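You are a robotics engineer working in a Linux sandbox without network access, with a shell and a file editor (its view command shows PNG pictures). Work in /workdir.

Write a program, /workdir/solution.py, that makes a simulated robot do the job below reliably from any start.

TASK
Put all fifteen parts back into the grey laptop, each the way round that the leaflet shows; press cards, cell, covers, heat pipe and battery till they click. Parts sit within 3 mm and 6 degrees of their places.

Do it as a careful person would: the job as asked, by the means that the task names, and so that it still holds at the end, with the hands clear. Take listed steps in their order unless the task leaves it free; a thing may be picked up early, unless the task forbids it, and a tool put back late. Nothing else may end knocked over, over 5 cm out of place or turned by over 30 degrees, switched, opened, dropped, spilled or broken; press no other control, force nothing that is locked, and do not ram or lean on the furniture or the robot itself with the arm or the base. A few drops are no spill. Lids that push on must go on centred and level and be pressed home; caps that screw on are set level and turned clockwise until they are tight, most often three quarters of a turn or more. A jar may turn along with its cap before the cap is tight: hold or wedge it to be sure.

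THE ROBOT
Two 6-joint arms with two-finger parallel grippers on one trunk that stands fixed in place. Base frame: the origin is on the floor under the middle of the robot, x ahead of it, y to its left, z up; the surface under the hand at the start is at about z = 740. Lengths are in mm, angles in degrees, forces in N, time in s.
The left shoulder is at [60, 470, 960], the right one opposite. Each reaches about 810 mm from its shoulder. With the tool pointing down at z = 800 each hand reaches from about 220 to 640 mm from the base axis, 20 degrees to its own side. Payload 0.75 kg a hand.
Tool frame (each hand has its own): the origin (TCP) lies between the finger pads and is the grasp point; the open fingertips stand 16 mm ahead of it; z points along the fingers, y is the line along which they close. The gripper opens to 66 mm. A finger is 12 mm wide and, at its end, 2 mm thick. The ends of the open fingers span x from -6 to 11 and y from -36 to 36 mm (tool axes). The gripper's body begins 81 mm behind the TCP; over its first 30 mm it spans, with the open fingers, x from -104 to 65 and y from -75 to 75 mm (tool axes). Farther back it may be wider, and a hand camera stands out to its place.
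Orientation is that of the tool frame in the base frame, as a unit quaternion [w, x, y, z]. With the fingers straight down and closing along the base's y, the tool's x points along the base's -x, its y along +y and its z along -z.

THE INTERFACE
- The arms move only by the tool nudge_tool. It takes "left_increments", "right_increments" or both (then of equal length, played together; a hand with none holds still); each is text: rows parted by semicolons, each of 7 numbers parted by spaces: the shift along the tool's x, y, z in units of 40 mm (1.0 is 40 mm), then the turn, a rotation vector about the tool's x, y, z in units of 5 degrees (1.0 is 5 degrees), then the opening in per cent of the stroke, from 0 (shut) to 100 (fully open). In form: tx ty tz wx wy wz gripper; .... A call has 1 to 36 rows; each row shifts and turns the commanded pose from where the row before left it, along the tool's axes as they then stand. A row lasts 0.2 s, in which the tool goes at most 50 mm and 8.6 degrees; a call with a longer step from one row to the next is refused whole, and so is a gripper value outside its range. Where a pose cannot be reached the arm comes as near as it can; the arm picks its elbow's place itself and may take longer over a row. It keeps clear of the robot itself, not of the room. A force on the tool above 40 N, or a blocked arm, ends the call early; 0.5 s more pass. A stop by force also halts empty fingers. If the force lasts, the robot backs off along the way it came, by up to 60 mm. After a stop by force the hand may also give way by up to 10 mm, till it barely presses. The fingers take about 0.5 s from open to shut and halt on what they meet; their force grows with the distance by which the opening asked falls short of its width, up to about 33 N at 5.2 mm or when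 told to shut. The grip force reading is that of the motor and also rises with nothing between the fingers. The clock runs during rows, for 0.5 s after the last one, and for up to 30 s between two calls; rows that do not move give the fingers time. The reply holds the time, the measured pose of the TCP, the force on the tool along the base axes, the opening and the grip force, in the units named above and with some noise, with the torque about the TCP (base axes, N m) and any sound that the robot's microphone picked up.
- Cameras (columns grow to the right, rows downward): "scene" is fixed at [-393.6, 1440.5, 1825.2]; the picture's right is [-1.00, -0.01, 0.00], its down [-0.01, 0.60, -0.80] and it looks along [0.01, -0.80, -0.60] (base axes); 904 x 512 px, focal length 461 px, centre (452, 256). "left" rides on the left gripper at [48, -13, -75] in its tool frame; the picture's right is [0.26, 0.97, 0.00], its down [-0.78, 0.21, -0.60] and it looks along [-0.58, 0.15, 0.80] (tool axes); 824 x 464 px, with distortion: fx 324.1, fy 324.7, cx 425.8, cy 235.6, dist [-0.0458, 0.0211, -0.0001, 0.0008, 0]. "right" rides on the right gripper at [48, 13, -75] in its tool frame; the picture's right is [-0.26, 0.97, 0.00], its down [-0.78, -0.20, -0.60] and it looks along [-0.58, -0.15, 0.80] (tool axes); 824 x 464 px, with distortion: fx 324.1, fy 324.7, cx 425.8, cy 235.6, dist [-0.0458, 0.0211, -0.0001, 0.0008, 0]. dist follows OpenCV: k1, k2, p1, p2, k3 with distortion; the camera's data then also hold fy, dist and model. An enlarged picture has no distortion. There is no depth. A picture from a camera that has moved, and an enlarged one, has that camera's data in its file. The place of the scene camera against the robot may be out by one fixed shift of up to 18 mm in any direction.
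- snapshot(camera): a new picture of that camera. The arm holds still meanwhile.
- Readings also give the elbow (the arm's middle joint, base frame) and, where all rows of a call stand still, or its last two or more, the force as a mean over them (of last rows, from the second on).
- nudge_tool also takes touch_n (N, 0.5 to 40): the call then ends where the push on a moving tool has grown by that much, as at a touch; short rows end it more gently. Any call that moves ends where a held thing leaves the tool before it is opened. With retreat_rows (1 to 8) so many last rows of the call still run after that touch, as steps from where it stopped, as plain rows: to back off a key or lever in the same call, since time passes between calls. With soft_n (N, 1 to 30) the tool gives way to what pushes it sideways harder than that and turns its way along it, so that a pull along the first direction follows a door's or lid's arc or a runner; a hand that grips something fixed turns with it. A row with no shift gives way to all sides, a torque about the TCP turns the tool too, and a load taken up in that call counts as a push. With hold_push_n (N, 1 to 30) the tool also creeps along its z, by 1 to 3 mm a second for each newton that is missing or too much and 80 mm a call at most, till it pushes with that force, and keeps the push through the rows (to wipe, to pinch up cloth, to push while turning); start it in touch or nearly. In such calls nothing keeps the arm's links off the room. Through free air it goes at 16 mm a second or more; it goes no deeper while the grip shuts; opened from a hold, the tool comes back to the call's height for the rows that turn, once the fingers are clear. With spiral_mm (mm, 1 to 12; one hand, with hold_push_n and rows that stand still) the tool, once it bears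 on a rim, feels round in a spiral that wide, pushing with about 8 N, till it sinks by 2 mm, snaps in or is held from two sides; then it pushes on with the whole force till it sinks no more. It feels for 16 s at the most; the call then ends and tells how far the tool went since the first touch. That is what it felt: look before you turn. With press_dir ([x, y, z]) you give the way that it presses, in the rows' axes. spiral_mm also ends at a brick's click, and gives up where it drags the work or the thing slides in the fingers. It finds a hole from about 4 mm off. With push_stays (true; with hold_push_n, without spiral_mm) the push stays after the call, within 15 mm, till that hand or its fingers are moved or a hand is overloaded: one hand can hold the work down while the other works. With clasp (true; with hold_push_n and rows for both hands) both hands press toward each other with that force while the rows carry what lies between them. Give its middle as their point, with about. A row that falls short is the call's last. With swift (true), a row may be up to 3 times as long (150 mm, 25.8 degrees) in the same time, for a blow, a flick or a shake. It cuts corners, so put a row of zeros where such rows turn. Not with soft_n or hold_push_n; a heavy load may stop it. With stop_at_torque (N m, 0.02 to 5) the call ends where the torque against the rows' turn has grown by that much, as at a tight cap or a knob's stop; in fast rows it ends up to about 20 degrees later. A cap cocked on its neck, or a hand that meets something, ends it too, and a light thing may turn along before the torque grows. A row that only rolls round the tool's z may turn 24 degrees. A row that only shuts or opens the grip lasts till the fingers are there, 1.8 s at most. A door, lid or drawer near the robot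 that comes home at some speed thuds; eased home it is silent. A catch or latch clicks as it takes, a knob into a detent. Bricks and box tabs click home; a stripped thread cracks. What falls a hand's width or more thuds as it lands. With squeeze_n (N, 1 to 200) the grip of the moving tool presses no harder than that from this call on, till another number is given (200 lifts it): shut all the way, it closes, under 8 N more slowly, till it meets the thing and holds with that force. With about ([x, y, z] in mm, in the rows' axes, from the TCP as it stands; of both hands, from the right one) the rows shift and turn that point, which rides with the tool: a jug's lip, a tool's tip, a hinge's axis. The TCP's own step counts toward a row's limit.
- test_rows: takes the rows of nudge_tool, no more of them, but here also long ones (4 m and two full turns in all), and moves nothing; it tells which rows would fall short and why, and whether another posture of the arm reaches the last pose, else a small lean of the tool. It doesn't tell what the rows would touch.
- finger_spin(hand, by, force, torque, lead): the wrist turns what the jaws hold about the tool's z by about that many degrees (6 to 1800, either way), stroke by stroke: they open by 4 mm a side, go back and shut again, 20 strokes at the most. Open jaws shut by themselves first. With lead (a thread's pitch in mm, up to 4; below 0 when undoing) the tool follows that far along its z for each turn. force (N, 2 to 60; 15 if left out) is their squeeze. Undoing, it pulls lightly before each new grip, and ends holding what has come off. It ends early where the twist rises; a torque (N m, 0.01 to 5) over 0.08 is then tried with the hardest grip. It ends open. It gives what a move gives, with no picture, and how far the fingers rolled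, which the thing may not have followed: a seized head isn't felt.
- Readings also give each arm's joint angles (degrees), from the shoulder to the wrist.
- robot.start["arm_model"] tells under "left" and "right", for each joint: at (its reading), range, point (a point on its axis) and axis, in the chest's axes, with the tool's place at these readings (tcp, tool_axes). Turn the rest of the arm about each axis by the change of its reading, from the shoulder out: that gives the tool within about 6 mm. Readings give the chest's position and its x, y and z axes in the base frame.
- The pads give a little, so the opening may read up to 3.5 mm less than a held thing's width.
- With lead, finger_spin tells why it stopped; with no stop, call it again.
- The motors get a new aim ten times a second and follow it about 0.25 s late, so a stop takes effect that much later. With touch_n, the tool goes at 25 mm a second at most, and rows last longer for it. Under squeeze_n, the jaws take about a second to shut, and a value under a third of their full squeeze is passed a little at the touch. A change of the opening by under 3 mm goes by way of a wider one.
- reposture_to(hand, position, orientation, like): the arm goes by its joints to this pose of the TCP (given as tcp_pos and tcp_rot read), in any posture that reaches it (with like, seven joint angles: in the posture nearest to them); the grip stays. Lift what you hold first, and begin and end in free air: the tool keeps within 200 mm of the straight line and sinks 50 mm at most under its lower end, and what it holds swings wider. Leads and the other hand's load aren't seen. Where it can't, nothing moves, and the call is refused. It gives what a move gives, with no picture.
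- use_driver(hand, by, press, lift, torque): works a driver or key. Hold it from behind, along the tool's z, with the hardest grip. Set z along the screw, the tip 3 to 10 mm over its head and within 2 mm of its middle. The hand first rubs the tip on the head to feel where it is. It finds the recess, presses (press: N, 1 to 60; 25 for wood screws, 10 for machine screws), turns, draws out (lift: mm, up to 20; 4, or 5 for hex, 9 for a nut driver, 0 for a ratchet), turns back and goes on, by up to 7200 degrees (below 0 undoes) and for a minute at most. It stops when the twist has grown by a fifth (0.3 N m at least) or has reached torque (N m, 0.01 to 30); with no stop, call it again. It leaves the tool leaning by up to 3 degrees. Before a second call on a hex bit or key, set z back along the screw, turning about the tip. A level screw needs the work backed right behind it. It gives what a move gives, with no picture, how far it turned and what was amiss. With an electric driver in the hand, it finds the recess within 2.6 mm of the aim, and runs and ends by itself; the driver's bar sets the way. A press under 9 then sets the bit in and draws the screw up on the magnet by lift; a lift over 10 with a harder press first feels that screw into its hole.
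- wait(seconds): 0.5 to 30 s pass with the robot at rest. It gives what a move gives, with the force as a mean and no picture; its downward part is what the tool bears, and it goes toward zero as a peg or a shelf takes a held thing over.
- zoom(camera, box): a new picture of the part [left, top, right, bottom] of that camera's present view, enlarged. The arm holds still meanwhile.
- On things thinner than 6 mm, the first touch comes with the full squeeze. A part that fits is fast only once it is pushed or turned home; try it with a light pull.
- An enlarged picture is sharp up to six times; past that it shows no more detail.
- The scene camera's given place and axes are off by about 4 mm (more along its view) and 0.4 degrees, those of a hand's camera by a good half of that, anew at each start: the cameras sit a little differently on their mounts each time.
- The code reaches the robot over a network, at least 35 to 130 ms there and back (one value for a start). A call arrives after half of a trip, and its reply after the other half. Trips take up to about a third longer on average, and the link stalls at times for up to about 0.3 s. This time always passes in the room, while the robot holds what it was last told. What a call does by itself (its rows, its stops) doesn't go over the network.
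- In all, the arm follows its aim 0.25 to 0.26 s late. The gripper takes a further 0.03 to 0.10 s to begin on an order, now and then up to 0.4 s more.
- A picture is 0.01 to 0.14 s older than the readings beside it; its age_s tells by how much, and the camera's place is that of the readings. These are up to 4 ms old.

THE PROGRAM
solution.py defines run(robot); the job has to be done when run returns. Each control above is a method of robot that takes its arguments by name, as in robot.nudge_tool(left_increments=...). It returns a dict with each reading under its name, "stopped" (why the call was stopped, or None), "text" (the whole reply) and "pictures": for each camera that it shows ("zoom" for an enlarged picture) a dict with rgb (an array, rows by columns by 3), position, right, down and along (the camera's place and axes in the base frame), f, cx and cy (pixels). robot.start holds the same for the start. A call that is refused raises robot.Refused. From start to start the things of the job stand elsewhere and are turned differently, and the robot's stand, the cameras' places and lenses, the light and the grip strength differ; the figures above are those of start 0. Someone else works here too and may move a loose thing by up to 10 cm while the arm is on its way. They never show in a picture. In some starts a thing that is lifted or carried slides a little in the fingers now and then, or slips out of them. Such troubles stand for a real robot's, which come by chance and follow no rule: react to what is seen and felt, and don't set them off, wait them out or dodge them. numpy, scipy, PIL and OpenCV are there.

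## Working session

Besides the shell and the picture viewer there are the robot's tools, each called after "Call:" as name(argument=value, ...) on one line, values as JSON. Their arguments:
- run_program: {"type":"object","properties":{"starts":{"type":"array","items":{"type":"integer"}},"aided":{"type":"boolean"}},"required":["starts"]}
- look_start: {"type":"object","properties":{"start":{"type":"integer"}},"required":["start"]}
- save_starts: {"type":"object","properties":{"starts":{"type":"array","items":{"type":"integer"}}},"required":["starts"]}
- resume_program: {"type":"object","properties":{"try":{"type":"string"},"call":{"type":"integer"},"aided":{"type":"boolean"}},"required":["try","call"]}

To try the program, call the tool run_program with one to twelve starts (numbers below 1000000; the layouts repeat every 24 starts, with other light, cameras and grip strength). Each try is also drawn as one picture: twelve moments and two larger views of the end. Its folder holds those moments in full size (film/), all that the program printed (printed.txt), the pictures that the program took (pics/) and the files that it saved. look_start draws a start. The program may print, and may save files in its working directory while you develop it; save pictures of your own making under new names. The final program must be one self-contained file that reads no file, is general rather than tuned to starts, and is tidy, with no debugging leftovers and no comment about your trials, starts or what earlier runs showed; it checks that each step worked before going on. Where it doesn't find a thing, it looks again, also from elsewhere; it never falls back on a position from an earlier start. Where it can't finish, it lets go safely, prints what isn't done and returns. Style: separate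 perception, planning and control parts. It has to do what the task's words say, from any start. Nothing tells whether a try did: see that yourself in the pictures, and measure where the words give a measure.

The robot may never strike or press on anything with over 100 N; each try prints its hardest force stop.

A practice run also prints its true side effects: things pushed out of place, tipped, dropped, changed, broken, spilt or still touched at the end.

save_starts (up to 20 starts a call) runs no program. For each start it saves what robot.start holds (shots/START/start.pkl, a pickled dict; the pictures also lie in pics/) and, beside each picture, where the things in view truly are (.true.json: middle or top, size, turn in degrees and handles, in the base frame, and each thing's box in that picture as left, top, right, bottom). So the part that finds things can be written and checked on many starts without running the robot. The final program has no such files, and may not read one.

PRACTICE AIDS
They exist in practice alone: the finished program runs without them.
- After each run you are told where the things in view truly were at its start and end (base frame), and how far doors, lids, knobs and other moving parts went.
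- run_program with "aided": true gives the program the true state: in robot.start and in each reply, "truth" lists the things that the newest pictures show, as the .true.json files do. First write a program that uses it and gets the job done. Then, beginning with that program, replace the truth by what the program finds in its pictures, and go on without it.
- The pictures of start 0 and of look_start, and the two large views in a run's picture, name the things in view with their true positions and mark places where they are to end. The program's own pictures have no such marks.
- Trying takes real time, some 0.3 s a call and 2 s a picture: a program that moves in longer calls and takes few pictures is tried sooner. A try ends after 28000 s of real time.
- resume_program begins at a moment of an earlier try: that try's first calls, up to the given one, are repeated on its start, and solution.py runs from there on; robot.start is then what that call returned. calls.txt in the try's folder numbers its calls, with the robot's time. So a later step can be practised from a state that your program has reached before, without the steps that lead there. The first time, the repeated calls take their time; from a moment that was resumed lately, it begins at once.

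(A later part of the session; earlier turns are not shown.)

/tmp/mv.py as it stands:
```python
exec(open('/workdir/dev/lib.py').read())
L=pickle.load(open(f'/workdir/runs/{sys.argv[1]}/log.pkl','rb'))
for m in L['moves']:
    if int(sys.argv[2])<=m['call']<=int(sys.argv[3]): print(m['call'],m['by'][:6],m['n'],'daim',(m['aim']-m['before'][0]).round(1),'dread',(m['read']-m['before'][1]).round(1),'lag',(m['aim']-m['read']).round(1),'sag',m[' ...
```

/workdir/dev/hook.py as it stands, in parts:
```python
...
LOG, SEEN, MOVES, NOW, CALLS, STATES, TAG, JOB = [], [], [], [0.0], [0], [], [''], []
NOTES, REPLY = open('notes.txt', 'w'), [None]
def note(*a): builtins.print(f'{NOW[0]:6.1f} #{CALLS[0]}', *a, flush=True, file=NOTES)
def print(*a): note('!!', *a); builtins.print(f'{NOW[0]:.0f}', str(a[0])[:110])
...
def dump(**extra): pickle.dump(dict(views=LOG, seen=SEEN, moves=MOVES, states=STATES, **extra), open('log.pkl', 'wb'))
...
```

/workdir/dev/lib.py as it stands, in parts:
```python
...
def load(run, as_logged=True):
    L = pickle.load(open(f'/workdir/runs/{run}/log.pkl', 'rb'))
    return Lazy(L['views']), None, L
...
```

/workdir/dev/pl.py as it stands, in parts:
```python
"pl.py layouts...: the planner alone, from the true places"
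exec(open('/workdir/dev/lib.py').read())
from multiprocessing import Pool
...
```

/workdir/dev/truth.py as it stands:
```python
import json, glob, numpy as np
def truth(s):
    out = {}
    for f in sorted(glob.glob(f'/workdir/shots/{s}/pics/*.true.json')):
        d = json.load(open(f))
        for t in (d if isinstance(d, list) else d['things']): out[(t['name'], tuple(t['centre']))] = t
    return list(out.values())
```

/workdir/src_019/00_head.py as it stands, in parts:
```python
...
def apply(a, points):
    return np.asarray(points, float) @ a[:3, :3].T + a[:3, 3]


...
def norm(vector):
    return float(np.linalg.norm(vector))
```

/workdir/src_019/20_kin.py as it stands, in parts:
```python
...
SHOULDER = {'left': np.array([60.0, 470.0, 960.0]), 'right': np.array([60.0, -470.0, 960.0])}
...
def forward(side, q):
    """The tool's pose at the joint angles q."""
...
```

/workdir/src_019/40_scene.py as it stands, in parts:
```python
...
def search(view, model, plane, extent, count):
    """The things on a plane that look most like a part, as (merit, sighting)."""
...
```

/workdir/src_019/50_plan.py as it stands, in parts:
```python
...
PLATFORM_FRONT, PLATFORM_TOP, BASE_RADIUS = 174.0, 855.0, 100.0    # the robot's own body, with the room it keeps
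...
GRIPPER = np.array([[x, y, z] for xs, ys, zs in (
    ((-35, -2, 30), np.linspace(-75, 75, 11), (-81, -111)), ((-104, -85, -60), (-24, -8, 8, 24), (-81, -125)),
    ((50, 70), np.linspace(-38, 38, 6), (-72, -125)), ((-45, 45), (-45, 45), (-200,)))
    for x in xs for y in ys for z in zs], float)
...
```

View /tmp/a.png

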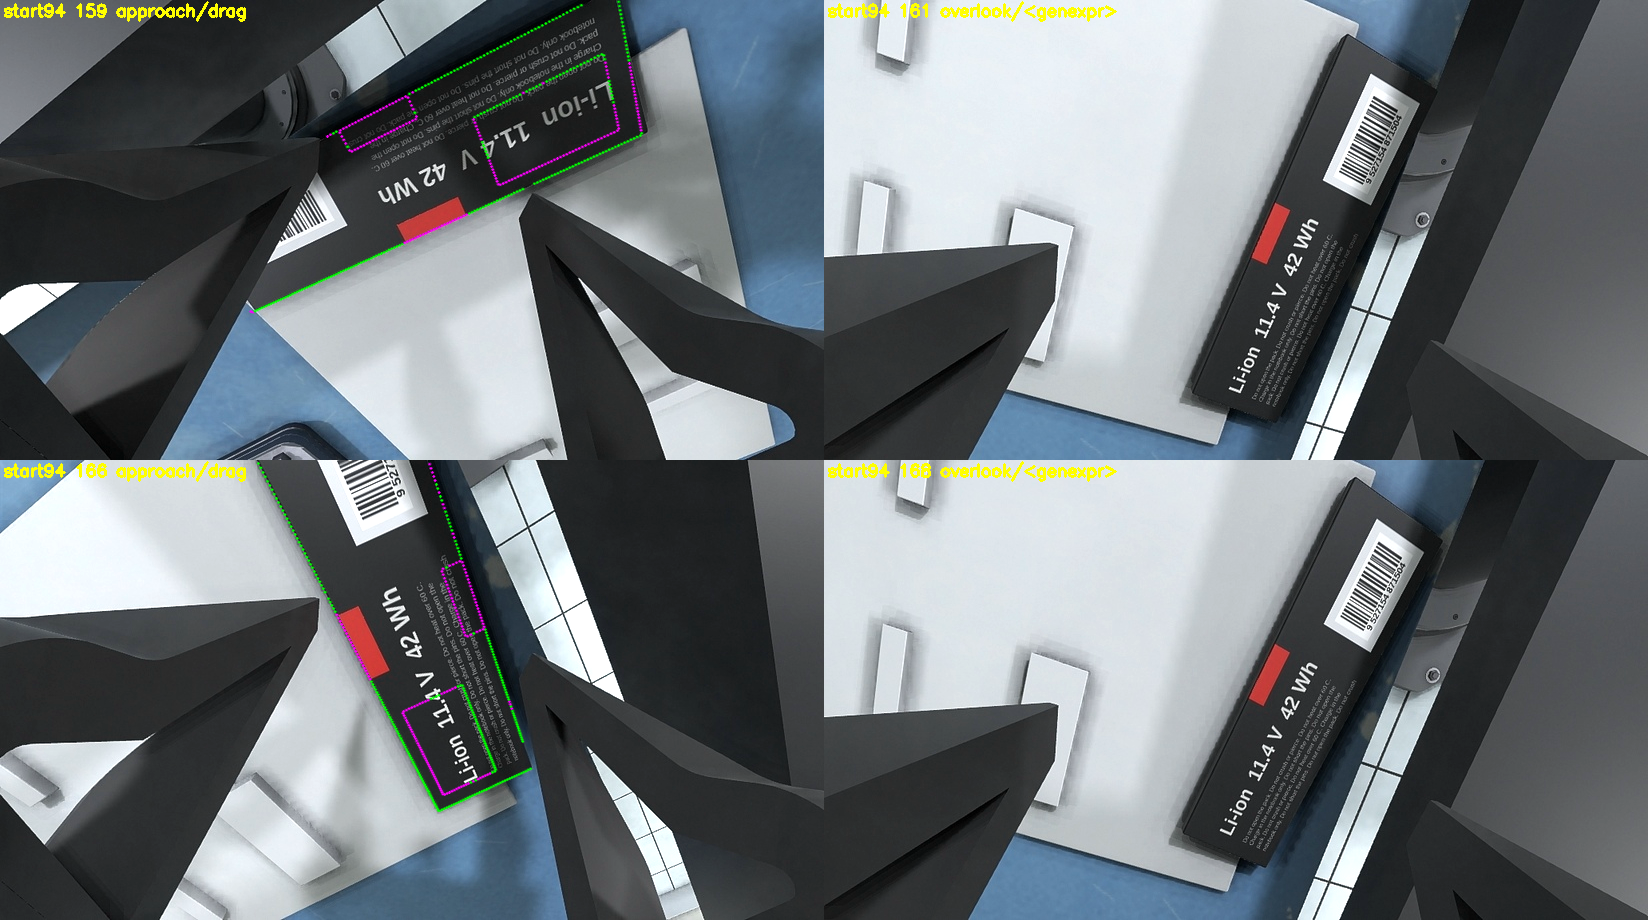

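```bash
cd /workdir && export OMP_NUM_THREADS=1 && grep -H "robot's body" runs/0{1[4-9],2}*/notes.txt | cut -c1-170; cat > /tmp/t8.py <<'E'
exec(open('/workdir/dev/lib.py').read())
import re
def clear(side,q):
    P=apply(forward(side,q),GRIPPER)
    d=np.maximum(P[:,0]-PLATFORM_FRONT,P[:,2]-PLATFORM_TOP); k=d.argmin()
    s=SHOULDER[side]; r=np.linalg.norm(P[:,:2]-s[:2],axis=1); j=r.argmin()
    return f'platform {d[k]:.0f} pt {GRIPPER[k]} at {P[k].round()} | base {r[j]:.0f} pt {GRIPPER[j]} at {P[j].round()}', d[k], r[j]
ok=[]
for p in sorted(glob.glob('/workdir/runs/019_*/log.pkl')+glob.glob('/workdir/runs/02[01]_*/log.pkl')+glob.glob('/workdir/runs/01[78]_*/log.pkl')):
    calls=[int(m) for m in re.findall(r'#(\d+) !!.*robot.s body',open(p.replace('log.pkl','notes.txt')).read())]
    L=pickle.load(open(p,'rb'))
    for m in L['moves']:
        if m['call'] in calls:
            print(p.split('/')[3],m['call'],m['side'][0],m['read'].round(),'gap',round(m['gap']),clear(m['side'],m['read'])[0])
        else:
            t,d,r=clear(m['side'],m['aim'])
            if d<3: ok.append((d,p.split('/')[3],m['call'],m['side'][0],round(m['gap']),t))
for o in sorted(ok)[:14]: print('OK',*o[1:])
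E
python /tmp/t8.py
```

```text
runs/015_start16/notes.txt: 167.7 #57 REPLY [('stopped', None), ('time_s', 167.7), ('right_tcp_pos', [236.0, -213.5, 811.9]), ('right_tcp_rot', [-0.01, 0.821, 0.57, 0.025
runs/015_start16/notes.txt: and out of reach, approached as far as the arm can: row 7 (row 7: the arm would meet the robot's body; short by 26.0 mm and 3.0 degrees)
runs/015_start16/notes.txt: 168.8 #59 REPLY [('stopped', None), ('time_s', 168.8), ('right_tcp_pos', [228.9, -213.8, 799.9]), ('right_tcp_rot', [-0.013, 0.825, 0.564, 0.0
runs/015_start16/notes.txt: hand out of reach, approached as far as the arm can: row 2 (row 2: the arm would meet the robot's body; short by 16.0 mm and 2.0 degrees)
runs/015_start16/notes.txt: 169.6 #60 REPLY [('stopped', None), ('time_s', 169.6), ('right_tcp_pos', [228.8, -213.9, 799.8]), ('right_tcp_rot', [-0.013, 0.825, 0.564, 0.0
runs/015_start16/notes.txt: hand out of reach, approached as far as the arm can: row 1 (row 1: the arm would meet the robot's body; short by 13.0 mm and 1.0 degrees)
runs/016_start22/notes.txt: 906.4 #633 !! battery: stopped in row 2 (left hand): the force on the tool passed its limit at 49 N (the readings are from after the stop); th
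runs/016_start22/notes.txt:1017.7 #703 !! battery: stopped in row 2 (left hand): the force on the tool passed its limit at 49 N (the readings are from after the stop); th
runs/016_start22/notes.txt:1036.3 #715 !! battery: stopped in row 2 (left hand): the force on the tool passed its limit at 48 N (the readings are from after the stop); th
runs/016_start22/notes.txt:1051.4 #723 !! battery: row 4 (row 4: the arm would meet the robot's body; short by 7.0 mm and 1.0 degrees)
runs/016_start22/notes.txt:1089.6 #748 !! battery: stopped in row 2 (left hand): the force on the tool passed its limit at 54 N (the readings are from after the stop); th
runs/016_start22/notes.txt:1109.8 #760 !! battery: stopped in row 2 (left hand): the force on the tool passed its limit at 47 N (the readings are from after the stop); th
runs/016_start22/notes.txt:1127.7 #772 !! battery: stopped in row 2 (left hand): the force on the tool passed its limit at 55 N (the readings are from after the stop); th
runs/016_start22/notes.txt:1146.1 #785 !! battery: stopped in row 2 (left hand): the force on the tool passed its limit at 47 N (the readings are from after the stop); th
runs/017_start46/notes.txt: 764.4 #520 !! battery: row 2 (row 2: the arm would meet the robot's body; short by 4.0 mm and 0.0 degrees)
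runs/018_start55/notes.txt: 534.1 #377 !! shield: row 3 (row 3: the arm would meet the robot's body; short by 4.0 mm and 0.0 degrees)
runs/019_start70/notes.txt: 766.5 #528 !! battery: row 2 (row 2: the arm would meet the robot's body; short by 8.0 mm and 0.0 degrees)
runs/021_start94/notes.txt: 926.0 #583 !! battery: row 2 (row 2: the arm would meet the robot's body; short by 4.0 mm and 1.0 degrees)
runs/021_start94/notes.txt: 941.7 #593 !! battery: row 2 (row 2: the arm would meet the robot's body; short by 5.0 mm and 1.0 degrees)
runs/021_start94/notes.txt:1012.4 #629 !! battery: row 2 (row 2: the arm would meet the robot's body; short by 6.0 mm and 1.0 degrees)
runs/021_start94/notes.txt:1026.9 #638 !! battery: row 3 (row 3: the arm would meet the robot's body; short by 3.0 mm and 0.0 degrees)
runs/021_start94/notes.txt:1040.3 #646 !! battery: row 4 (row 4: the arm would meet the robot's body; short by 5.0 mm and 1.0 degrees)
runs/021_start94/notes.txt:1053.7 #654 !! battery: row 4 (row 4: the arm would meet the robot's body; short by 5.0 mm and 1.0 degrees)
017_start46 520 l [ 28.  10. 151.  63.  20.  60.] gap 66 platform -4 pt [-35.  75. -81.] at [170. 360. 839.] | base 148 pt [ -35.   75. -111.] at [170. 371. 867.]
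018_start55 377 l [  74.   62.   49.  -10.   36. -164.] gap 55 platform -10 pt [ -35.   75. -111.] at [ 160. -132.  845.] | base 526 pt [-104.  -24. -125.] at [222. -31. 819.]
019_start70 528 l [ 23.  11. 152.  79.  24.  43.] gap 65 platform 1 pt [-35.  75. -81.] at [175. 362. 835.] | base 146 pt [ -45.   45. -200.] at [200. 427. 937.]
021_start94 583 l [ 35.   9. 149.  33.  17.  62.] gap 0 platform -7 pt [ 30.  75. -81.] at [162. 332. 848.] | base 157 pt [ -35.   75. -111.] at [196. 392. 866.]
021_start94 593 l [ 35.  10. 148.  34.  18.  60.] gap 0 platform -7 pt [ 30.  75. -81.] at [162. 332. 848.] | base 157 pt [ -35.   75. -111.] at [197. 392. 866.]
021_start94 629 l [ 35.  10. 149.  34.  18.  61.] gap 0 platform -7 pt [ 30.  75. -81.] at [160. 334. 848.] | base 155 pt [ -35.   75. -111.] at [195. 394. 866.]
021_start94 638 l [ 35.   9. 149.  33.  18.  61.] gap 0 platform -5 pt [ 30.  75. -81.] at [161. 334. 850.] | base 155 pt [ -35.   75. -111.] at [196. 394. 867.]
021_start94 646 l [ 35.   3. 148.  25.  23.  71.] gap 0 platform 13 pt [ -2.  75. -81.] at [177. 358. 868.] | base 155 pt [ -35.   75. -111.] at [194. 392. 892.]
021_start94 654 l [ 35.   3. 148.  25.  23.  70.] gap 0 platform 13 pt [ -2.  75. -81.] at [177. 359. 868.] | base 155 pt [ -35.   75. -111.] at [194. 393. 892.]
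OK 021_start94 534 l 0 platform -13 pt [ 70. -38. -72.] at [161. 304. 842.] | base 190 pt [ 70.    7.6 -72. ] at [194. 336. 845.]
OK 021_start94 545 l 0 platform -11 pt [ 70.  38. -72.] at [163. 310. 843.] | base 163 pt [ 30.  75. -81.] at [182. 362. 844.]
OK 019_start70 518 l 0 platform -10 pt [ 70. -38. -72.] at [163. 276. 845.] | base 173 pt [ 70.  38. -72.] at [183. 349. 848.]
OK 021_start94 582 l 0 platform -9 pt [ 30.  75. -81.] at [163. 333. 846.] | base 157 pt [ -35.   75. -111.] at [197. 393. 865.]
OK 019_start70 520 l 0 platform -9 pt [ 70. -38. -72.] at [165. 274. 844.] | base 176 pt [ 70.  38. -72.] at [186. 347. 848.]
OK 018_start55 389 l 55 platform -8 pt [ 30. -75. -81.] at [ 166. -149.  837.] | base 543 pt [  45.   45. -200.] at [243. -41. 943.]
OK 020_start79 370 l 55 platform -8 pt [ -35.   75. -111.] at [ 166. -139.  845.] | base 533 pt [-104.  -24. -125.] at [227. -36. 826.]
OK 018_start55 375 l 55 platform -8 pt [-35.  75. -81.] at [ 166. -148.  824.] | base 526 pt [-104.  -24. -125.] at [220. -31. 820.]
OK 018_start55 387 l 55 platform -8 pt [ 30. -75. -81.] at [ 166. -149.  846.] | base 543 pt [  45.   45. -200.] at [243. -41. 951.]
OK 021_start94 533 l 0 platform -7 pt [ 30. -75. -81.] at [164. 247. 848.] | base 192 pt [ 70.    7.6 -72. ] at [195. 334. 851.]
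OK 021_start94 581 l 0 platform -7 pt [ 30.  75. -81.] at [161. 335. 848.] | base 155 pt [ -35.   75. -111.] at [196. 395. 866.]
OK 021_start94 544 l 0 platform -7 pt [ 70.  38. -72.] at [166. 309. 848.] | base 165 pt [ 30.  75. -81.] at [184. 361. 848.]
OK 021_start94 628 l 0 platform -7 pt [ 30.  75. -81.] at [160. 333. 848.] | base 156 pt [ -35.   75. -111.] at [195. 393. 866.]
OK 021_start94 532 l 0 platform -7 pt [ 30. -75. -81.] at [165. 248. 848.] | base 191 pt [ 70.    7.6 -72. ] at [196. 335. 851.]
```

```bash
cd /workdir && export OMP_NUM_THREADS=1 && python /tmp/mv.py 021_start94 533 573 | cut -c1-220; echo; python /tmp/mv.py 019_start70 518 523 | cut -c1-220; grep -h "STROKE" runs/0{1[6-9],2}*/notes.txt | cut -c1-150 | wc -l; grep -A3 -H "STROKE" runs/0{1[7-9],20}*/notes.txt | cut -c1-170 | head -50
```

```text
533 follow 1 daim [ 0.1  0.4 -0.3  0.7  0.2 -0.7] dread [-0.1  0.6 -0.   0.6 -0.3 -0.5] lag [ 0.6  1.3  0.2 -0.4 -0.9  0.8] sag [ 0.5  0.2  0.1 -0.3 -1.3  0.7] q [ 48.  16. 135.  -5.  39.   6.] [ 0. -0.  7.]
534 follow 2 daim [-0.1  1.5 -0.  -0.2 -0.2  0.3] dread [ 0.1  0.8  0.  -0.2 -0.   0.2] lag [ 0.4  2.   0.1 -0.4 -1.2  0.8] sag [ 0.5 -0.1  0.1 -0.6 -1.2  1.1] q [ 48.  16. 136.  -5.  39.   7.] [-7.  3. 12.]
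535 follow 10 daim [-5.5  2.7 -6.3 -1.3  2.7 -4.7] dread [-5.7  3.8 -6.1 -1.   2.6 -5. ] lag [ 0.6  0.9 -0.  -0.7 -1.1  1.2] sag [ 0.5 -0.1  0.1 -0.6 -1.2  1.1] q [ 42.  20. 129.  -6.  41.   2.] [-8.  4.  5.]
536 follow 4 daim [-0.1 -7.6 -0.5  0.9  5.8 -1.2] dread [ 0.  -5.9 -0.7  0.4  5.3 -0.8] lag [ 0.5 -0.8  0.1 -0.3 -0.6  0.8] sag [ 0.5 -0.1  0.1 -0.6 -1.2  1.1] q [ 42.  14. 129.  -5.  46.   1.] [  1.  -1. -10.]
537 follow 20 daim [-18.8  -8.1  16.2  47.8 -16.5  68.9] dread [-18.8  -8.8  15.7  46.5 -15.6  69.8] lag [ 0.5 -0.2  0.6  1.  -1.5 -0.1] sag [ 0.5  0.5  0.4 -0.5 -0.9  1.1] q [ 23.   5. 144.  41.  31.  71.] [ 9. -5. -7.]
539 follow 7 daim [  1.  -26.3 -16.8 -26.7  35.6  42. ] dread [  0.3 -25.  -16.5 -25.   34.7  40.1] lag [ 1.1 -1.5  0.4 -0.7 -0.6  1.8] sag [ 0.7  1.2  0.4  0.8 -1.2 -0.4] q [ 24. -19. 128.  16.  66. 111.] [ 1. -2. -9.]
541 follow 11 daim [ 10.4  29.   11.8   2.7 -23.8 -63.2] dread [ 10.7  26.4  11.6   1.8 -22.8 -61.7] lag [ 0.8  1.1  0.6  0.2 -1.7  0.3] sag [ 1.  -0.2  0.7 -0.5 -0.9  1.5] q [ 34.   7. 140.  18.  43.  49.] [2. 1. 7.]
543 follow 3 daim [ 1.4  1.   2.1 -0.8 -7.2  0.9] dread [ 1.7  0.4  2.2 -0.9 -6.8  1.1] lag [ 0.5  1.8  0.5  0.3 -2.   0.1] sag [ 0.7 -0.2  0.3 -0.  -1.4  0.6] q [ 36.   7. 142.  17.  36.  50.] [ 4. -0.  5.]
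544 follow 3 daim [-0.6  4.7  0.3  4.  -5.8 -5. ] dread [-0.3  4.7  0.3  3.4 -6.1 -4. ] lag [ 0.2  1.7  0.5  0.9 -1.8 -1. ] sag [ 0.4  0.4  0.2  0.5 -1.8 -0.2] q [ 36.  12. 142.  21.  30.  46.] [ 3. -1.  6.]
545 follow 2 daim [ 0.1  1.8 -0.3 -0.2  0.2  0.3] dread [-0.3  1.1  0.   0.8  0.  -1.1] lag [ 0.6  2.5  0.2 -0.1 -1.5  0.4] sag [ 0.3  0.4  0.2  0.7 -1.5 -0.7] q [ 36.  13. 142.  21.  30.  45.] [ 0. -0. 20.]
546 follow 10 daim [-1.4 -1.  -1.7  0.7  2.7 -3. ] dread [-1.2  1.1 -1.7 -0.1  2.7 -1.9] lag [ 0.3  0.4  0.2  0.7 -1.5 -0.7] sag [ 0.3  0.4  0.2  0.7 -1.5 -0.7] q [ 34.  14. 140.  21.  33.  43.] [-5.  2. 11.]
547 set_op 0 daim [0. 0. 0. 0. 0. 0.] dread [ 0.  -0.   0.   0.2  0.2 -0.1] lag [ 0.3  0.4  0.2  0.5 -1.7 -0.5] sag [ 0.3  0.4  0.2  0.7 -1.5 -0.7] q [ 34.  14. 140.  21.  33.  43.] [-1.  0.  1.]
548 follow 4 daim [ 0.  -7.7 -0.8 -3.3  6.8  4.2] dread [ 0.3 -6.5 -0.2 -3.1  5.8  3.9] lag [ 0.1 -0.7 -0.4  0.3 -0.7 -0.3] sag [ 0.3  0.4  0.2  0.7 -1.5 -0.7] q [ 35.   8. 140.  18.  39.  47.] [  2.  -2. -10.]
550 follow 11 daim [ -6.2 -37.3  -6.6  -4.4  28.3  71.1] dread [ -6.2 -35.9  -5.9  -4.2  27.9  70. ] lag [ 0.  -1.1 -0.7 -0.   0.3  0.5] sag [ 0.3  0.4  0.2  0.7 -1.5 -0.7] q [ 29. -28. 135.  15.  65. 117.] [ 2. -4. -8.]
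552 follow 9 daim [  4.4  36.3   7.9   7.8 -27.1 -59. ] dread [  4.3  35.8   6.4   7.8 -26.4 -58.4] lag [ 0.1 -0.6  0.8  0.  -0.5 -0.1] sag [ 0.2  0.3 -0.4  0.2  0.   0.2] q [ 33.   8. 141.  22.  39.  58.] [2. 1. 6.]
554 follow 3 daim [ 1.8 -4.3  4.1 -0.9 -8.2  1.2] dread [ 1.7 -3.3  4.5 -1.1 -8.4  1.3] lag [ 0.2 -1.6  0.4  0.2 -0.3 -0.2] sag [-0.  -2.   0.5 -0.2 -0.3  0.2] q [ 35.   4. 145.  21.  30.  60.] [10. -5. -8.]
555 follow 3 daim [-0.1  8.8 -0.3  6.1 -5.4 -7. ] dread [-0.1  7.2  0.1  5.9 -5.2 -7. ] lag [ 0.2  0.   0.   0.4 -0.5 -0.3] sag [ 0.  -0.3  0.1  0.4 -0.1 -0.5] q [ 35.  12. 146.  27.  25.  53.] [-4.  3. 16.]
556 follow 1 daim [-1.3 -1.3 -1.8 -0.2  3.3 -0.3] dread [-1.7  0.  -1.2  0.7  2.3 -1.6] lag [ 0.5 -1.4 -0.5 -0.5  0.5  1. ] sag [ 0.  -1.3  0.1  0.2 -0.3  0. ] q [ 33.  12. 144.  28.  27.  51.] [-4.  0. -4.]
557 follow 1 daim [ 0.1  0.   0.3  1.9  0.2 -0.6] dread [ 0.4  0.  -0.1  0.8  0.2  0.5] lag [ 0.3 -1.4 -0.1  0.6  0.4 -0.1] sag [ 0.7 -1.3 -0.2 -0.3  0.2  1.3] q [ 33.  12. 144.  29.  28.  52.] [ 3. -1. -7.]
558 follow 2 daim [ 0.1  3.1 -0.1 -0.2 -0.2  0.3] dread [-0.3  1.  -0.1  0.5  0.4 -0.3] lag [ 0.7  0.7 -0.1 -0.1 -0.2  0.6] sag [ 0.5 -1.3 -0.2  0.4  0.2  0.2] q [ 33.  13. 144.  29.  28.  51.] [-5.  6. 19.]
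559 follow 10 daim [-4.9  3.2 -7.4 -4.6  4.5 -0.3] dread [-3.3  3.2 -6.5 -3.7  5.1  0.1] lag [-0.9  0.7 -1.  -1.  -0.8  0.1] sag [ 0.5 -1.3 -0.2  0.4  0.2  0.2] q [ 30.  16. 138.  26.  33.  51.] [-20.   4.  23.]
560 follow 4 daim [-1.5  1.  -1.9 -1.   1.2 -0.7] dread [-2.3  1.7 -2.8 -2.3  0.4 -0.3] lag [-0.2 -0.1 -0.2  0.3 -0.  -0.3] sag [ 0.5 -1.3 -0.2  0.4  0.2  0.2] q [ 28.  17. 135.  23.  33.  51.] [-9.  3.  4.]
561 follow 3 daim [ 1.6 -3.4  2.   1.2 -1.4  1.1] dread [ 1.5 -1.9  1.4  0.8 -1.   1.2] lag [-0.  -1.6  0.4  0.7 -0.4 -0.5] sag [ 0.5 -1.3 -0.2  0.4  0.2  0.2] q [ 29.  16. 136.  24.  32.  52.] [10. -4. -8.]
562 follow 4 daim [ 0.5 -6.9 -1.4 -4.   6.7  5.3] dread [ 0.3 -6.7 -0.7 -2.9  6.3  4.3] lag [ 0.2 -1.8 -0.3 -0.5  0.   0.5] sag [ 0.5 -1.3 -0.2  0.4  0.2  0.2] q [ 29.   9. 135.  21.  39.  57.] [ -0.   1. -12.]
563 follow 8 daim [-6.2 -2.8  9.6 22.  -8.9 12.4] dread [-5.9 -3.1  9.2 21.6 -8.9 12.5] lag [-0.1 -1.5  0.1 -0.1  0.   0.4] sag [ 0.3 -0.5 -0.  -0.3 -0.2  0.2] q [ 24.   6. 145.  43.  30.  69.] [10. -4. -7.]
565 follow 8 daim [  8.4  -0.3  -4.4 -21.8  10.4 -11.8] dread [  8.2  -0.3  -3.6 -21.5   9.9 -11. ] lag [ 0.1 -1.5 -0.7 -0.4  0.5 -0.3] sag [ 0.  -0.1 -0.2 -0.3  0.3  0.1] q [ 32.   6. 141.  21.  40.  58.] [ -0.   1. -10
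567 follow 3 daim [  3.3  -0.1   5.1  -0.2 -12.1   2.2] dread [  3.4  -0.1   4.1  -0.1 -11.6   1.6] lag [ 0.  -1.5  0.2 -0.5  0.   0.3] sag [-0.1 -0.2 -0.4 -0.1  0.3 -0. ] q [ 35.   5. 145.  21.  28.  60.] [ 8. -3. -6.]
568 follow 3 daim [-0.4  7.2  0.8  5.9 -5.7 -6.7] dread [-0.1  5.6  0.9  5.7 -5.3 -6.5] lag [-0.3  0.1  0.2 -0.2 -0.4  0.1] sag [-0.1 -0.2 -0.  -0.2  0.3  0. ] q [ 35.  11. 146.  27.  23.  53.] [ 1. -0. 12.]
569 follow 1 daim [-1.3 -1.3 -2.3 -0.2  3.5 -0.4] dread [-1.3  0.  -1.6 -0.3  2.5 -0.5] lag [-0.3 -1.3 -0.5 -0.1  0.6  0.2] sag [-0.1 -1.3 -0.1 -0.4 -0.1  0.4] q [ 34.  11. 144.  26.  25.  53.] [-2. -1. -6.]
570 follow 1 daim [ 0.1  0.   0.3  0.9  0.2 -0.3] dread [-0.  -0.  -0.1  0.8  0.5  0.1] lag [-0.1 -1.2 -0.1 -0.   0.3 -0.2] sag [-0.1 -1.3 -0.2 -0.3  0.4  0.5] q [ 34.  11. 144.  27.  26.  53.] [ 3. -2. -4.]
571 follow 2 daim [-0.   3.1 -0.1 -0.2 -0.2  0.3] dread [-0.2  1.  -0.1  0.2  0.  -0.4] lag [ 0.1  0.8 -0.1 -0.4  0.   0.5] sag [-0.1 -1.3 -0.2 -0.2  0.   0.1] q [ 34.  12. 144.  27.  26.  53.] [-5.  2. 13.]
572 follow 10 daim [-4.9  3.2 -7.4 -4.5  4.2 -1.1] dread [-4.3  4.  -7.  -4.9  4.5  0.1] lag [-0.5  0.  -0.4  0.1 -0.3 -0.8] sag [-0.1 -1.3 -0.2 -0.2  0.   0.1] q [ 29.  16. 137.  22.  30.  53.] [-8.  3.  7.]
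573 follow 4 daim [ 0.4 -8.6 -0.5 -4.1  6.6  5.4] dread [ 0.  -6.7 -0.5 -3.8  6.1  4.2] lag [-0.1 -1.9 -0.4 -0.2  0.2  0.4] sag [-0.1 -1.3 -0.2 -0.2  0.   0.1] q [ 29.   9. 137.  19.  36.  57.] [ -1.   1. -11.]

518 follow 3 daim [-0.4  7.3  0.3  0.7 -5.3 -1.4] dread [-0.   5.7  0.2  0.3 -4.9 -0.8] lag [-0.1  0.9  0.4  0.3 -0.5 -0.4] sag [ 0.1  0.7 -0.   0.1  0.1 -0.1] q [ 43.  15. 138.   3.  35.  25.] [-1.  0. 13.]
519 follow 1 daim [-0.2 -1.3 -2.  -0.2  2.7  0.3] dread [-0.2 -0.1 -1.2  0.   1.7 -0.1] lag [-0.1 -0.3 -0.4  0.1  0.4 -0. ] sag [ 0.  -0.4  0.1  0.1 -0.3 -0.1] q [ 43.  15. 137.   3.  37.  25.] [-4.  1. -7.]
520 follow 2 daim [ 0.1  3.   0.3  0.  -0.2 -0.1] dread [-0.   1.  -0.4 -0.3  0.6  0.4] lag [ 0.1  1.6  0.4  0.5 -0.4 -0.5] sag [ 0.1 -0.4 -0.1  0.1  0.2 -0.1] q [ 43.  16. 136.   3.  37.  25.] [-8. 10. 24.]
521 follow 10 daim [-5.2  3.  -7.2 -2.1  3.9 -3.7] dread [-4.4  3.3 -6.4 -0.7  4.1 -4.2] lag [-0.6  1.4 -0.5 -0.9 -0.6  0.1] sag [ 0.1 -0.4 -0.1  0.1  0.2 -0.1] q [ 39.  19. 130.   2.  41.  21.] [-18.   5.  17.]
522 follow 3 daim [-0.8  0.5 -1.  -0.2  0.5 -0.6] dread [-0.3  0.3 -0.6  0.2  0.6 -0.8] lag [-1.1  1.5 -0.9 -1.3 -0.7  0.2] sag [ 0.1 -0.4 -0.1  0.1  0.2 -0.1] q [ 39.  19. 129.   2.  42.  20.] [-26.   6.  27.]
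523 follow 4 daim [ 1.2 -8.5  0.1  0.9  6.8  0.3] dread [ 0.  -5.3 -1.  -0.5  6.   0.4] lag [ 0.1 -1.6  0.2  0.1  0.1  0.1] sag [ 0.1 -0.4 -0.1  0.1  0.2 -0.1] q [ 39.  14. 128.   2.  48.  21.] [ -1.   0. -10.]
43
runs/017_start37/notes.txt: 315.3 #191   STROKE right [-37.59 -13.68   0.  ] went [-39.86 -15.23  -1.79  -0.27   0.4    0.42] [20.1, 4.4, -3.8]
runs/017_start37/notes.txt- 316.9 #192 PICK fan [ 629. -324.  746.] right cost 21.7 pitch 32 spin 0 width 54 at [-4.  0.  7.]
runs/017_start37/notes.txt- 327.1 #195     sight 61 0.97 421 [ 2.56 -1.42 -4.7 ] [ -0.6    2.58 -18.85] at [ 631.8 -324.9  741.7] tilt 2.6
runs/017_start37/notes.txt- 327.1 #195     sight 61 0.47 431 [ 0.84  0.77 -4.46] [ 0.52 -0.08 -9.76] at [ 630.1 -322.7  742. ] tilt 0.5
--
runs/017_start38/notes.txt: 252.1 #136   STROKE left [-37.59  13.68   0.  ] went [-40.67  13.51   0.15   0.28   0.66  -0.38] [21.8, -6.7, -4.3]
runs/017_start38/notes.txt- 253.7 #137 PICK fan [707. 260. 740.] left cost 4.1 pitch 35 spin 0 width 54 at [4. 0. 7.]
runs/017_start38/notes.txt- 264.4 #140     sight 45 0.96 448 [-3.    0.17 -2.92] [ 0.06 -0.35 -0.24] at [703.6 260.3 737.1] tilt 0.4
runs/017_start38/notes.txt- 264.4 #140     sight 45 0.46 448 [-5.18 -2.09 -2.68] [ 0.05 -0.09  8.23] at [701.4 258.1 737.3] tilt 0.1
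--
runs/017_start42/notes.txt: 230.3 #137   STROKE right [-37.59 -13.68   0.  ] went [-40.29 -14.74  -0.15  -1.04   0.24   0.97] [22.6, 8.6, -3.4]
runs/017_start42/notes.txt- 231.8 #138 PICK fan [ 672. -218.  741.] right cost 19.2 pitch 27 spin 0 width 54 at [-0. -3.  6.]
runs/017_start42/notes.txt- 234.4 #140     sight 48 0.97 448 [-2.46  0.19 -2.51] [-0.35 -0.01  0.97] at [ 669.3 -217.9  738. ] tilt 0.4
runs/017_start42/notes.txt- 234.4 #140     sight 48 0.48 448 [-0.74 -1.82 -2.62] [ 0.03 -0.06 -7.45] at [ 671.  -219.9  737.9] tilt 0.1
--
runs/017_start42/notes.txt: 242.6 #145   STROKE right [-37.59 -13.68   0.  ] went [-41.61 -14.57   0.44  -1.21   0.47   0.89] [21.3, 7.3, -3.3]
runs/017_start42/notes.txt- 244.2 #146 PICK fan [ 632. -232.  740.] right cost 13.5 pitch 14 spin 0 width 54 at [-0. -2.  5.]
runs/017_start42/notes.txt- 255.2 #149     sight 49 0.97 448 [-3.89 -1.26 -1.48] [-0.46 -0.03  0.72] at [ 627.8 -232.8  738.6] tilt 0.5
runs/017_start42/notes.txt- 255.2 #149     sight 49 0.47 448 [-2.16 -3.21 -1.76] [-0.04  0.01 -7.43] at [ 629.5 -234.8  738.3] tilt 0.0
--
runs/017_start45/notes.txt: 255.5 #147   STROKE right [-37.59 -13.68   0.  ] went [-41.78 -13.13  -0.44  -0.7    0.75   0.77] [22.8, 7.6, -6.0]
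runs/017_start45/notes.txt- 257.1 #148 PICK fan [ 655. -289.  744.] right cost 23.1 pitch -14 spin 0 width 54 at [-0. -2.  5.]
runs/017_start45/notes.txt- 259.4 #150     sight 48 0.97 448 [-3.77  0.79 -2.24] [-0.1   0.05  0.79] at [ 650.8 -288.3  741.8] tilt 0.1
runs/017_start45/notes.txt- 259.4 #150     sight 48 0.48 434 [-2.27 -1.4  -2.43] [-0.01  0.12 -7.77] at [ 652.3 -290.5  741.6] tilt 0.1
--
runs/017_start45/notes.txt: 267.0 #154   STROKE right [-37.59 -13.68   0.  ] went [-39.35 -14.44  -0.43  -0.57   0.76   0.7 ] [17.3, 5.7, -5.2]
runs/017_start45/notes.txt- 268.7 #155 PICK fan [ 613. -302.  744.] right cost 13.0 pitch 7 spin 0 width 54 at [-1.  0.  5.]
runs/017_start45/notes.txt- 277.2 #157     sight 49 0.88 484 [22.76  6.24 -1.42] [ 1.14 -0.25  4.93] at [ 635.9 -295.8  742.4] tilt 1.2
runs/017_start45/notes.txt- 277.2 #157     sight 49 0.47 478 [24.55  4.17 -1.59] [-0.11 -0.33 -2.99] at [ 637.7 -297.8  742.2] tilt 0.4
--
runs/017_start46/notes.txt: 751.6 #514   STROKE left [40.  0.  0.] went [31.   -1.57  0.7   0.12  0.96 -0.6 ] [-19.4, 7.3, 18.6]
runs/017_start46/notes.txt- 753.1 #515 PICK battery [274. 296. 748.] left cost 0.2 pitch 21 spin 0 width 56 at [3. 0. 5.]
runs/017_start46/notes.txt- 759.3 #517     sight 156 0.97 513 [-20.42  -2.62  -2.01] [1.02 0.22 9.36] at [253.2 293.9 746. ] tilt 1.0
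runs/017_start46/notes.txt- 759.3 #517     sight 156 0.58 588 [-20.33  -2.63  -1.83] [-0.34 -0.05  9.36] at [253.3 293.8 746.1] tilt 0.3
--
runs/017_start47/notes.txt: 390.9 #204   STROKE right [-37.59 -13.68   0.  ] went [-40.22 -14.15  -0.18  -0.11   0.67   0.41] [20.1, 5.2, -3.4]
runs/017_start47/notes.txt- 392.6 #205 PICK fan [ 716. -326.  741.] right cost 5.8 pitch 35 spin -12 width 54 at [0. 4. 7.]
runs/017_start47/notes.txt- 403.8 #208     sight 76 0.93 448 [-3.08 -0.71 -2.1 ] [-0.06  0.01  0.45] at [ 712.7 -326.8  738.4] tilt 0.1
runs/017_start47/notes.txt- 403.8 #208     sight 76 0.46 448 [-6.02 -1.84 -1.89] [0.06 0.1  8.98] at [ 709.8 -327.9  738.6] tilt 0.1
--
runs/017_start47/notes.txt: 904.5 #581   STROKE left [-30.64  25.71   0.  ] went [-30.14  30.93  -5.46   0.9    0.95   0.21] [22.1, -16.3, -7.5]
runs/017_start47/notes.txt- 906.2 #582 PICK heat pipe [569.  82. 756.] left cost 8.7 pitch 32 spin 0 width 10 at [-9.  0.  7.]
runs/017_start47/notes.txt- 908.5 #584     sight 179 0.98 152 [ 26.79 -19.77  -1.43] [0.94 0.8  1.82] at [595.4  62.2 754.3] tilt 1.9
runs/017_start47/notes.txt- 908.5 #584     laptop 179 0.66 1716 [0.42 0.43 0.28] [-0.24 -0.25  0.  ] z 750.5
--
runs/017_start47/notes.txt: 920.1 #591   STROKE left [-30.64  25.71   0.  ] went [-28.56  37.02  -3.08   1.64  -0.02   0.5 ] [21.0, -11.5, -2.3]
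runs/017_start47/notes.txt- 921.8 #592 PICK heat pipe [565.  88. 755.] left cost 8.5 pitch 32 spin 0 width 10 at [-9.  0.  7.]
runs/017_start47/notes.txt- 925.7 #594     sight 181 0.96 159 [ 29.14 -25.67  -0.8 ] [1.45 0.68 0.95] at [593.7  62.1 754.7] tilt 2.3
runs/017_start47/notes.txt- 925.7 #594     laptop 181 0.65 1661 [0.24 0.32 0.93] [-0.22 -0.33  0.  ] z 750.9
--
```

```bash
cd /workdir && grep -l test_rows runs/*/calls.txt runs/*/solution.py | head; grep -l "hold_push" runs/*/solution.py | head; ls dev; ls runs | sed 's/_.*//' | uniq -c | tr '\n' ' '; cat dev/mk.sh dev/ed.py
```

```text
runs/006_start0/calls.txt
runs/008_start0/calls.txt
runs/015_start16/calls.txt
runs/006_start0/solution.py
runs/008_start0/solution.py
runs/015_start16/solution.py
T006.pkl
T008.pkl
ba.py
ba0.pkl
ba1.pkl
ba2.pkl
base.py
bench.py
core0.py
data.py
disc.py
e1.py
e2.py
e3.py
e4.py
e5.py
ed.py
fitguide.py
fitlap.py
gold.py
guides.py
hook.py
kin.py
lands.py
lapfit.pkl
laps.pkl
lapshow.py
lib.py
lint.py
lm.py
map.pkl
mk.sh
mkmap.py
mont.py
ortho_scene.py
partortho.py
partortho2.py
pl.py
refine.py
refit_parts.py
res.py
show.py
truth.py
vis.py
why.py
worst.py
x1.py
x2.py
x3.py
      1 003       1 004       1 005       1 006       1 007       1 008       4 009       2 010       1 011       1 012       4 013      12 014       1 015       3 016      12 017      12 018      12 019      12 020      12 021 #!/bin/bash
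cd /workdir; cat src/*.py > solution.py; if [ -n "$1" ]; then cat dev/hook.py "$@" >> solution.py; fi; python -c "import ast;ast.parse(open('solution.py').read())" && wc -l solution.py
def sub(path, old, new, count=1):
    path = '/workdir/' + path
    s = open(path).read(); assert old in s, (path, old[:70]); open(path, 'w').write(s.replace(old, new, count))
def between(path, start, end, new):
    path = '/workdir/' + path
    s = open(path).read(); a = s.index(start); b = s.index(end, a) if end else len(s); open(path, 'w').write(s[:a] + new + s[b:])
```

```bash
cd /workdir && grep -n -B12 -A12 test_rows runs/015_start16/solution.py | cut -c1-220 | tail -50; grep -i "test\|row" runs/015_start16/notes.txt | cut -c1-330 | head -8; tail -12 runs/015_start16/notes.txt | cut -c1-250
```

```text
1736-    return ';'.join(out)
1737-def run(robot):
1738-    job = Job(robot); job.survey(); sc = job.scene; out = []; STATES.append(state(job))
1739-    try:
1740-        arm = job.use('right'); rng = np.random.default_rng(0)
1741-        job.travel(arm, posture('right', shift(380, -300, 880) @ facing(90, 10)))
1742-        here = forward('right', arm.aim)
1743-        while len(out) < 700:
1744-            tool = shift(rng.uniform(190, 290), rng.uniform(-520, -90), 746) @ touching(rng.uniform(0, 360), rng.uniform(-33, 37))
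1745-            up = shift(70, 0, 110) @ tool; q = posture('right', tool); qu = posture('right', up)
1746-            if q is None or qu is None: continue
1747-            path = [forward('right', x) for x in np.linspace(arm.aim, qu, 5)[1:]] + [shift(70, 0, 0) @ tool, tool]
1748:            out.append((tool, q, robot.test_rows(right_increments=rows_of(here, path))['text']))
1749-        pickle.dump(out, open('probe.pkl', 'wb'))
1750-        part = min([p for p in sc.loose if p.model is SPEAKER], key=lambda p: p.pose[1, 3]); E = Errand(sc, part, BAYS[1]); pick = E.best_pick([])
1751-        old = Link.call
1752-        def call(self, c, **k):
1753-            r = old(self, c, **k)
1754-            if c != 'zoom': note('REPLY', [(a, b) for a, b in r.items() if not a.startswith(('left', 'pictures', 'text'))], '\n', r['text'][-300:], '\n aim-read', arm.aim - arm.read)
1755-            return r
1756-        Link.call = call
1757-        lying = job.approach(E, pick)
1758-        arm.reach(shift(z=11) @ lying @ pick.grasp.part_tool, TIP)
1759-        arm.reach(lying @ pick.grasp.part_tool, TIP)
1760-        arm.reach(shift(100, 0, 100) @ lying @ pick.grasp.part_tool, TIP)
 167.7 #57 REPLY [('stopped', None), ('time_s', 167.7), ('right_tcp_pos', [236.0, -213.5, 811.9]), ('right_tcp_rot', [-0.01, 0.821, 0.57, 0.025]), ('right_ft_force', [1.4, 1.5, 6.9]), ('right_ft_torque', [-0.32, 0.29, -0.05]), ('right_finger_gap', 39.2), ('right_grip_force', 0.1), ('right_joint angles', [55.5, 10.2, 0.0, 130.9, 
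 and out of reach, approached as far as the arm can: row 7 (row 7: the arm would meet the robot's body; short by 26.0 mm and 3.0 degrees)
 168.8 #59 REPLY [('stopped', None), ('time_s', 168.8), ('right_tcp_pos', [228.9, -213.8, 799.9]), ('right_tcp_rot', [-0.013, 0.825, 0.564, 0.033]), ('right_ft_force', [1.6, 0.7, 7.7]), ('right_ft_torque', [-0.39, 0.15, 0.09]), ('right_finger_gap', 39.2), ('right_grip_force', 0.0), ('right_joint angles', [56.7, 11.3, 0.0, 132.9,
 hand out of reach, approached as far as the arm can: row 2 (row 2: the arm would meet the robot's body; short by 16.0 mm and 2.0 degrees)
 169.6 #60 REPLY [('stopped', None), ('time_s', 169.6), ('right_tcp_pos', [228.8, -213.9, 799.8]), ('right_tcp_rot', [-0.013, 0.825, 0.564, 0.033]), ('right_ft_force', [1.7, 1.0, 7.1]), ('right_ft_torque', [-0.39, 0.18, 0.1]), ('right_finger_gap', 39.2), ('right_grip_force', 0.1), ('right_joint angles', [56.7, 11.3, 0.0, 132.9, 
 hand out of reach, approached as far as the arm can: row 1 (row 1: the arm would meet the robot's body; short by 13.0 mm and 1.0 degrees)
chest axes: [[1.0, 0.0, 0.0], [0.0, 1.0, 0.0], [0.0, 0.0, 1.0]] 
 aim-read [ 12.61  10.53  10.89  -6.43 -24.35  25.7 ]
 171.6 #61 REPLY [('stopped', None), ('time_s', 171.6), ('right_tcp_pos', [299.5, -154.6, 851.5]), ('right_tcp_rot', [-0.016, 0.826, 0.553, 0.104]), ('right_ft_force', [-7.5, -10.1, 0.8]), ('right_ft_torque', [0.4, -0.2, -0.02]), ('right_finger_gap',
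 nger_gap: 39.2
right_grip_force: 0.1
right_joint angles: [54.0, 12.9, 0.0, 117.0, -3.8, 38.3, 169.1]
right_elbow: [131.6, -371.3, 1237.0]
right joints allow a turn about the tool's z of: [0.0, -340.0]
chest position: [-0.0, -0.0, 960.0]
chest axes: [[1.0, 0.0, 0.0], [0.0, 1.0, 0.0], [0.0, 0.0, 1.0]] 
 aim-read [  5.29   4.17  -0.7  -15.27 -12.82  27.15]
 171.6 #61 lag [  7.95   2.64  15.18 -11.54 -19.44  26.02]
```

```bash
cd /workdir && export OMP_NUM_THREADS=1 && cat > /tmp/t9.py <<'E'
exec(open('/workdir/dev/lib.py').read())
import re
out=pickle.load(open('/workdir/runs/015_start16/probe.pkl','rb'))
print(out[0][2][:300]); 
R=[]
for tool,q,t in out:
    bad='row 6' in t and "body" in t
    other=re.findall(r'row (\d)',t)
    if any(int(o)<6 for o in other): continue
    if 'row 6' in t and not bad: continue
    P=apply(tool,GRIPPER); d=np.maximum(P[:,0]-PLATFORM_FRONT,P[:,2]-PLATFORM_TOP); r=np.linalg.norm(P[:,:2]-SHOULDER['right'][:2],axis=1)
    m=re.search(r'short by ([\d.]+)',t)
    R.append((bad,min(d.min(),r.min()-BASE_RADIUS),GRIPPER[d.argmin()],P[d.argmin()].round(),round(r.min()),P[r.argmin()].round(),q.round(),m and m[1]))
print(len(R),sum(r[0] for r in R))
print('refused though clear'); 
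for r in sorted([r for r in R if r[0]],key=lambda r:-r[1])[:22]: print(f'{r[1]:.0f}',*r[2:])
print('allowed though not clear')
for r in sorted([r for r in R if not r[0]],key=lambda r:r[1])[:10]: print(f'{r[1]:.0f}',*r[2:])
pickle.dump([(tool,q,'row 6' in t) for tool,q,t in out if not any(int(o)<6 for o in re.findall(r'row (\d)',t)) and ('row 6' not in t or 'body' in t)],open('/tmp/probe.pkl','wb'))
E
python /tmp/t9.py
```

```text
every row is in reach
665 270
refused though clear
2 [ 70.   22.8 -72. ] [ 172. -159.  857.] 295 [ 203. -212.  857.] [ 57.  38. 102.  14.  70.  18.] 6.0
-0 [ 70. -38. -72.] [ 158. -409.  855.] 115 [ 158. -409.  855.] [ 11.  17. 148.  25.  38.  15.] 4.0
-1 [ 30. -75. -81.] [ 173. -352.  846.] 123 [ 174. -423.  846.] [ 13.  14. 154.  76.  25.  28.] 4.0
-1 [-85. -24. -81.] [ 161. -356.  854.] 102 [ 135. -401.  856.] [  21.   10.  151.    9.   26. -158.] 6.0
-3 [-35. -75. -81.] [ 156. -429.  852.] 104 [ 156. -429.  852.] [ 18.  14. 150. -24.  36. 163.] 10.0
-3 [-35.  60. -81.] [ 168. -388.  852.] 122 [ 161. -401.  852.] [  24.   17.  146.   34.   39. -159.] 16.0
-4 [-35.  60. -81.] [ 165. -486.  851.] 98 [ 154. -496.  851.] [  -8.   12.  152.   23.   34. -163.] 13.0
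-4 [-35.  60. -81.] [ 168. -455.  851.] 99 [ 159. -466.  851.] [   5.   11.  153.   24.   31. -157.] 9.0
-5 [-35.  45. -81.] [ 168. -180.  850.] 279 [ 157. -208.  850.] [  59.   26.  119.   23.   40. -118.] 14.0
-6 [ -35.   75. -111.] [ 168. -268.  829.] 173 [ 172. -338.  842.] [ 51.  26. 133. -29.  53. -17.] 7.0
-6 [ 30. -75. -81.] [ 168. -571.  846.] 127 [ 178. -518.  855.] [-31.  19. 143.  16.  43.  12.] 4.0
-6 [ 30.  75. -81.] [ 168. -106.  843.] 311 [ 228. -209.  858.] [60. 41. 97.  6. 75.  7.] 7.0
-7 [-35. -75. -81.] [ 167. -221.  831.] 231 [ 216. -300.  857.] [ 54.  21. 130.  25.  19. 122.] 9.0
-7 [ -2. -75. -81.] [167. -77. 836.] 331 [ 206. -173.  883.] [ 67.  44.  87.  -8.  76. 167.] 9.0
-8 [ -2.  75. -81.] [ 166. -262.  838.] 219 [ 192. -295.  853.] [  48.   21.  134.   51.   31. -126.] 19.0
-8 [ 30.  75. -81.] [ 156. -150.  847.] 270 [ 219. -252.  851.] [ 59.  29. 114.   3.  54.   5.] 13.0
-8 [ 30. -75. -81.] [ 166. -385.  842.] 135 [ 175. -400.  867.] [ 11.  22. 147.  58.  40.  16.] 7.0
-8 [ -35.   75. -111.] [ 166. -340.  831.] 160 [ 195. -385.  868.] [ 50.  22. 143. -56.  41. -22.] 3.0
-8 [ 30. -75. -81.] [ 163. -501.  847.] 98 [ 155. -446.  848.] [ -3.  11. 154.  18.  28.  20.] 9.0
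-8 [ 30.  75. -81.] [160. -98. 847.] 341 [ 192. -156.  848.] [64. 37. 98. -1. 59. -3.] 4.0
-8 [ -2.  75. -81.] [ 166. -315.  838.] 170 [ 183. -353.  852.] [  36.   17.  144.   62.   28. -138.] 11.0
-9 [ 30.  75. -81.] [ 163. -256.  846.] 194 [ 171. -311.  846.] [ 48.  19. 133.  -3.  39.  -6.] 3.0
allowed though not clear
-33 [-104.  -24.  -81.] [ 113. -204.  822.] 228 [ 125. -251.  866.] [  64.   21.  130.  -17.   22. -124.] None
-29 [-104.   24.  -81.] [ 137. -173.  826.] 236 [ 190. -273.  841.] [ 59.  21. 129. -16.  31. -72.] None
-28 [-104.  -24.  -81.] [ 141. -150.  827.] 290 [ 157. -196.  871.] [  63.   28.  115.   -9.   32. -135.] None
-28 [-104.  -24.  -81.] [ 142. -276.  827.] 181 [ 161. -320.  871.] [  52.   17.  137.   -9.   19. -150.] None
-27 [-104.  -24.  -81.] [ 128. -226.  828.] 220 [ 150. -269.  871.] [  60.   21.  129.   -9.   24. -145.] None
-26 [-104.  -24.  -81.] [ 127. -202.  829.] 242 [ 148. -245.  873.] [  62.   23.  124.   -8.   27. -143.] None
-25 [-104.  -24.  -81.] [ 115. -287.  830.] 122 [ 158. -397.  868.] [  46.    9.  153.  -21.   15. -102.] None
-23 [  70.  -38. -125.] [ 150. -336.  832.] 145 [ 177. -385.  841.] [ 54.  18. 152. -91.  31. 160.] None
-23 [-104.  -24.  -81.] [ 136. -139.  832.] 299 [ 150. -185.  876.] [  64.   29.  113.   -6.   35. -134.] None
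-21 [-104.  -24.  -81.] [ 116. -173.  834.] 258 [ 126. -220.  878.] [  63.   23.  124.   -6.   30. -128.] None
```

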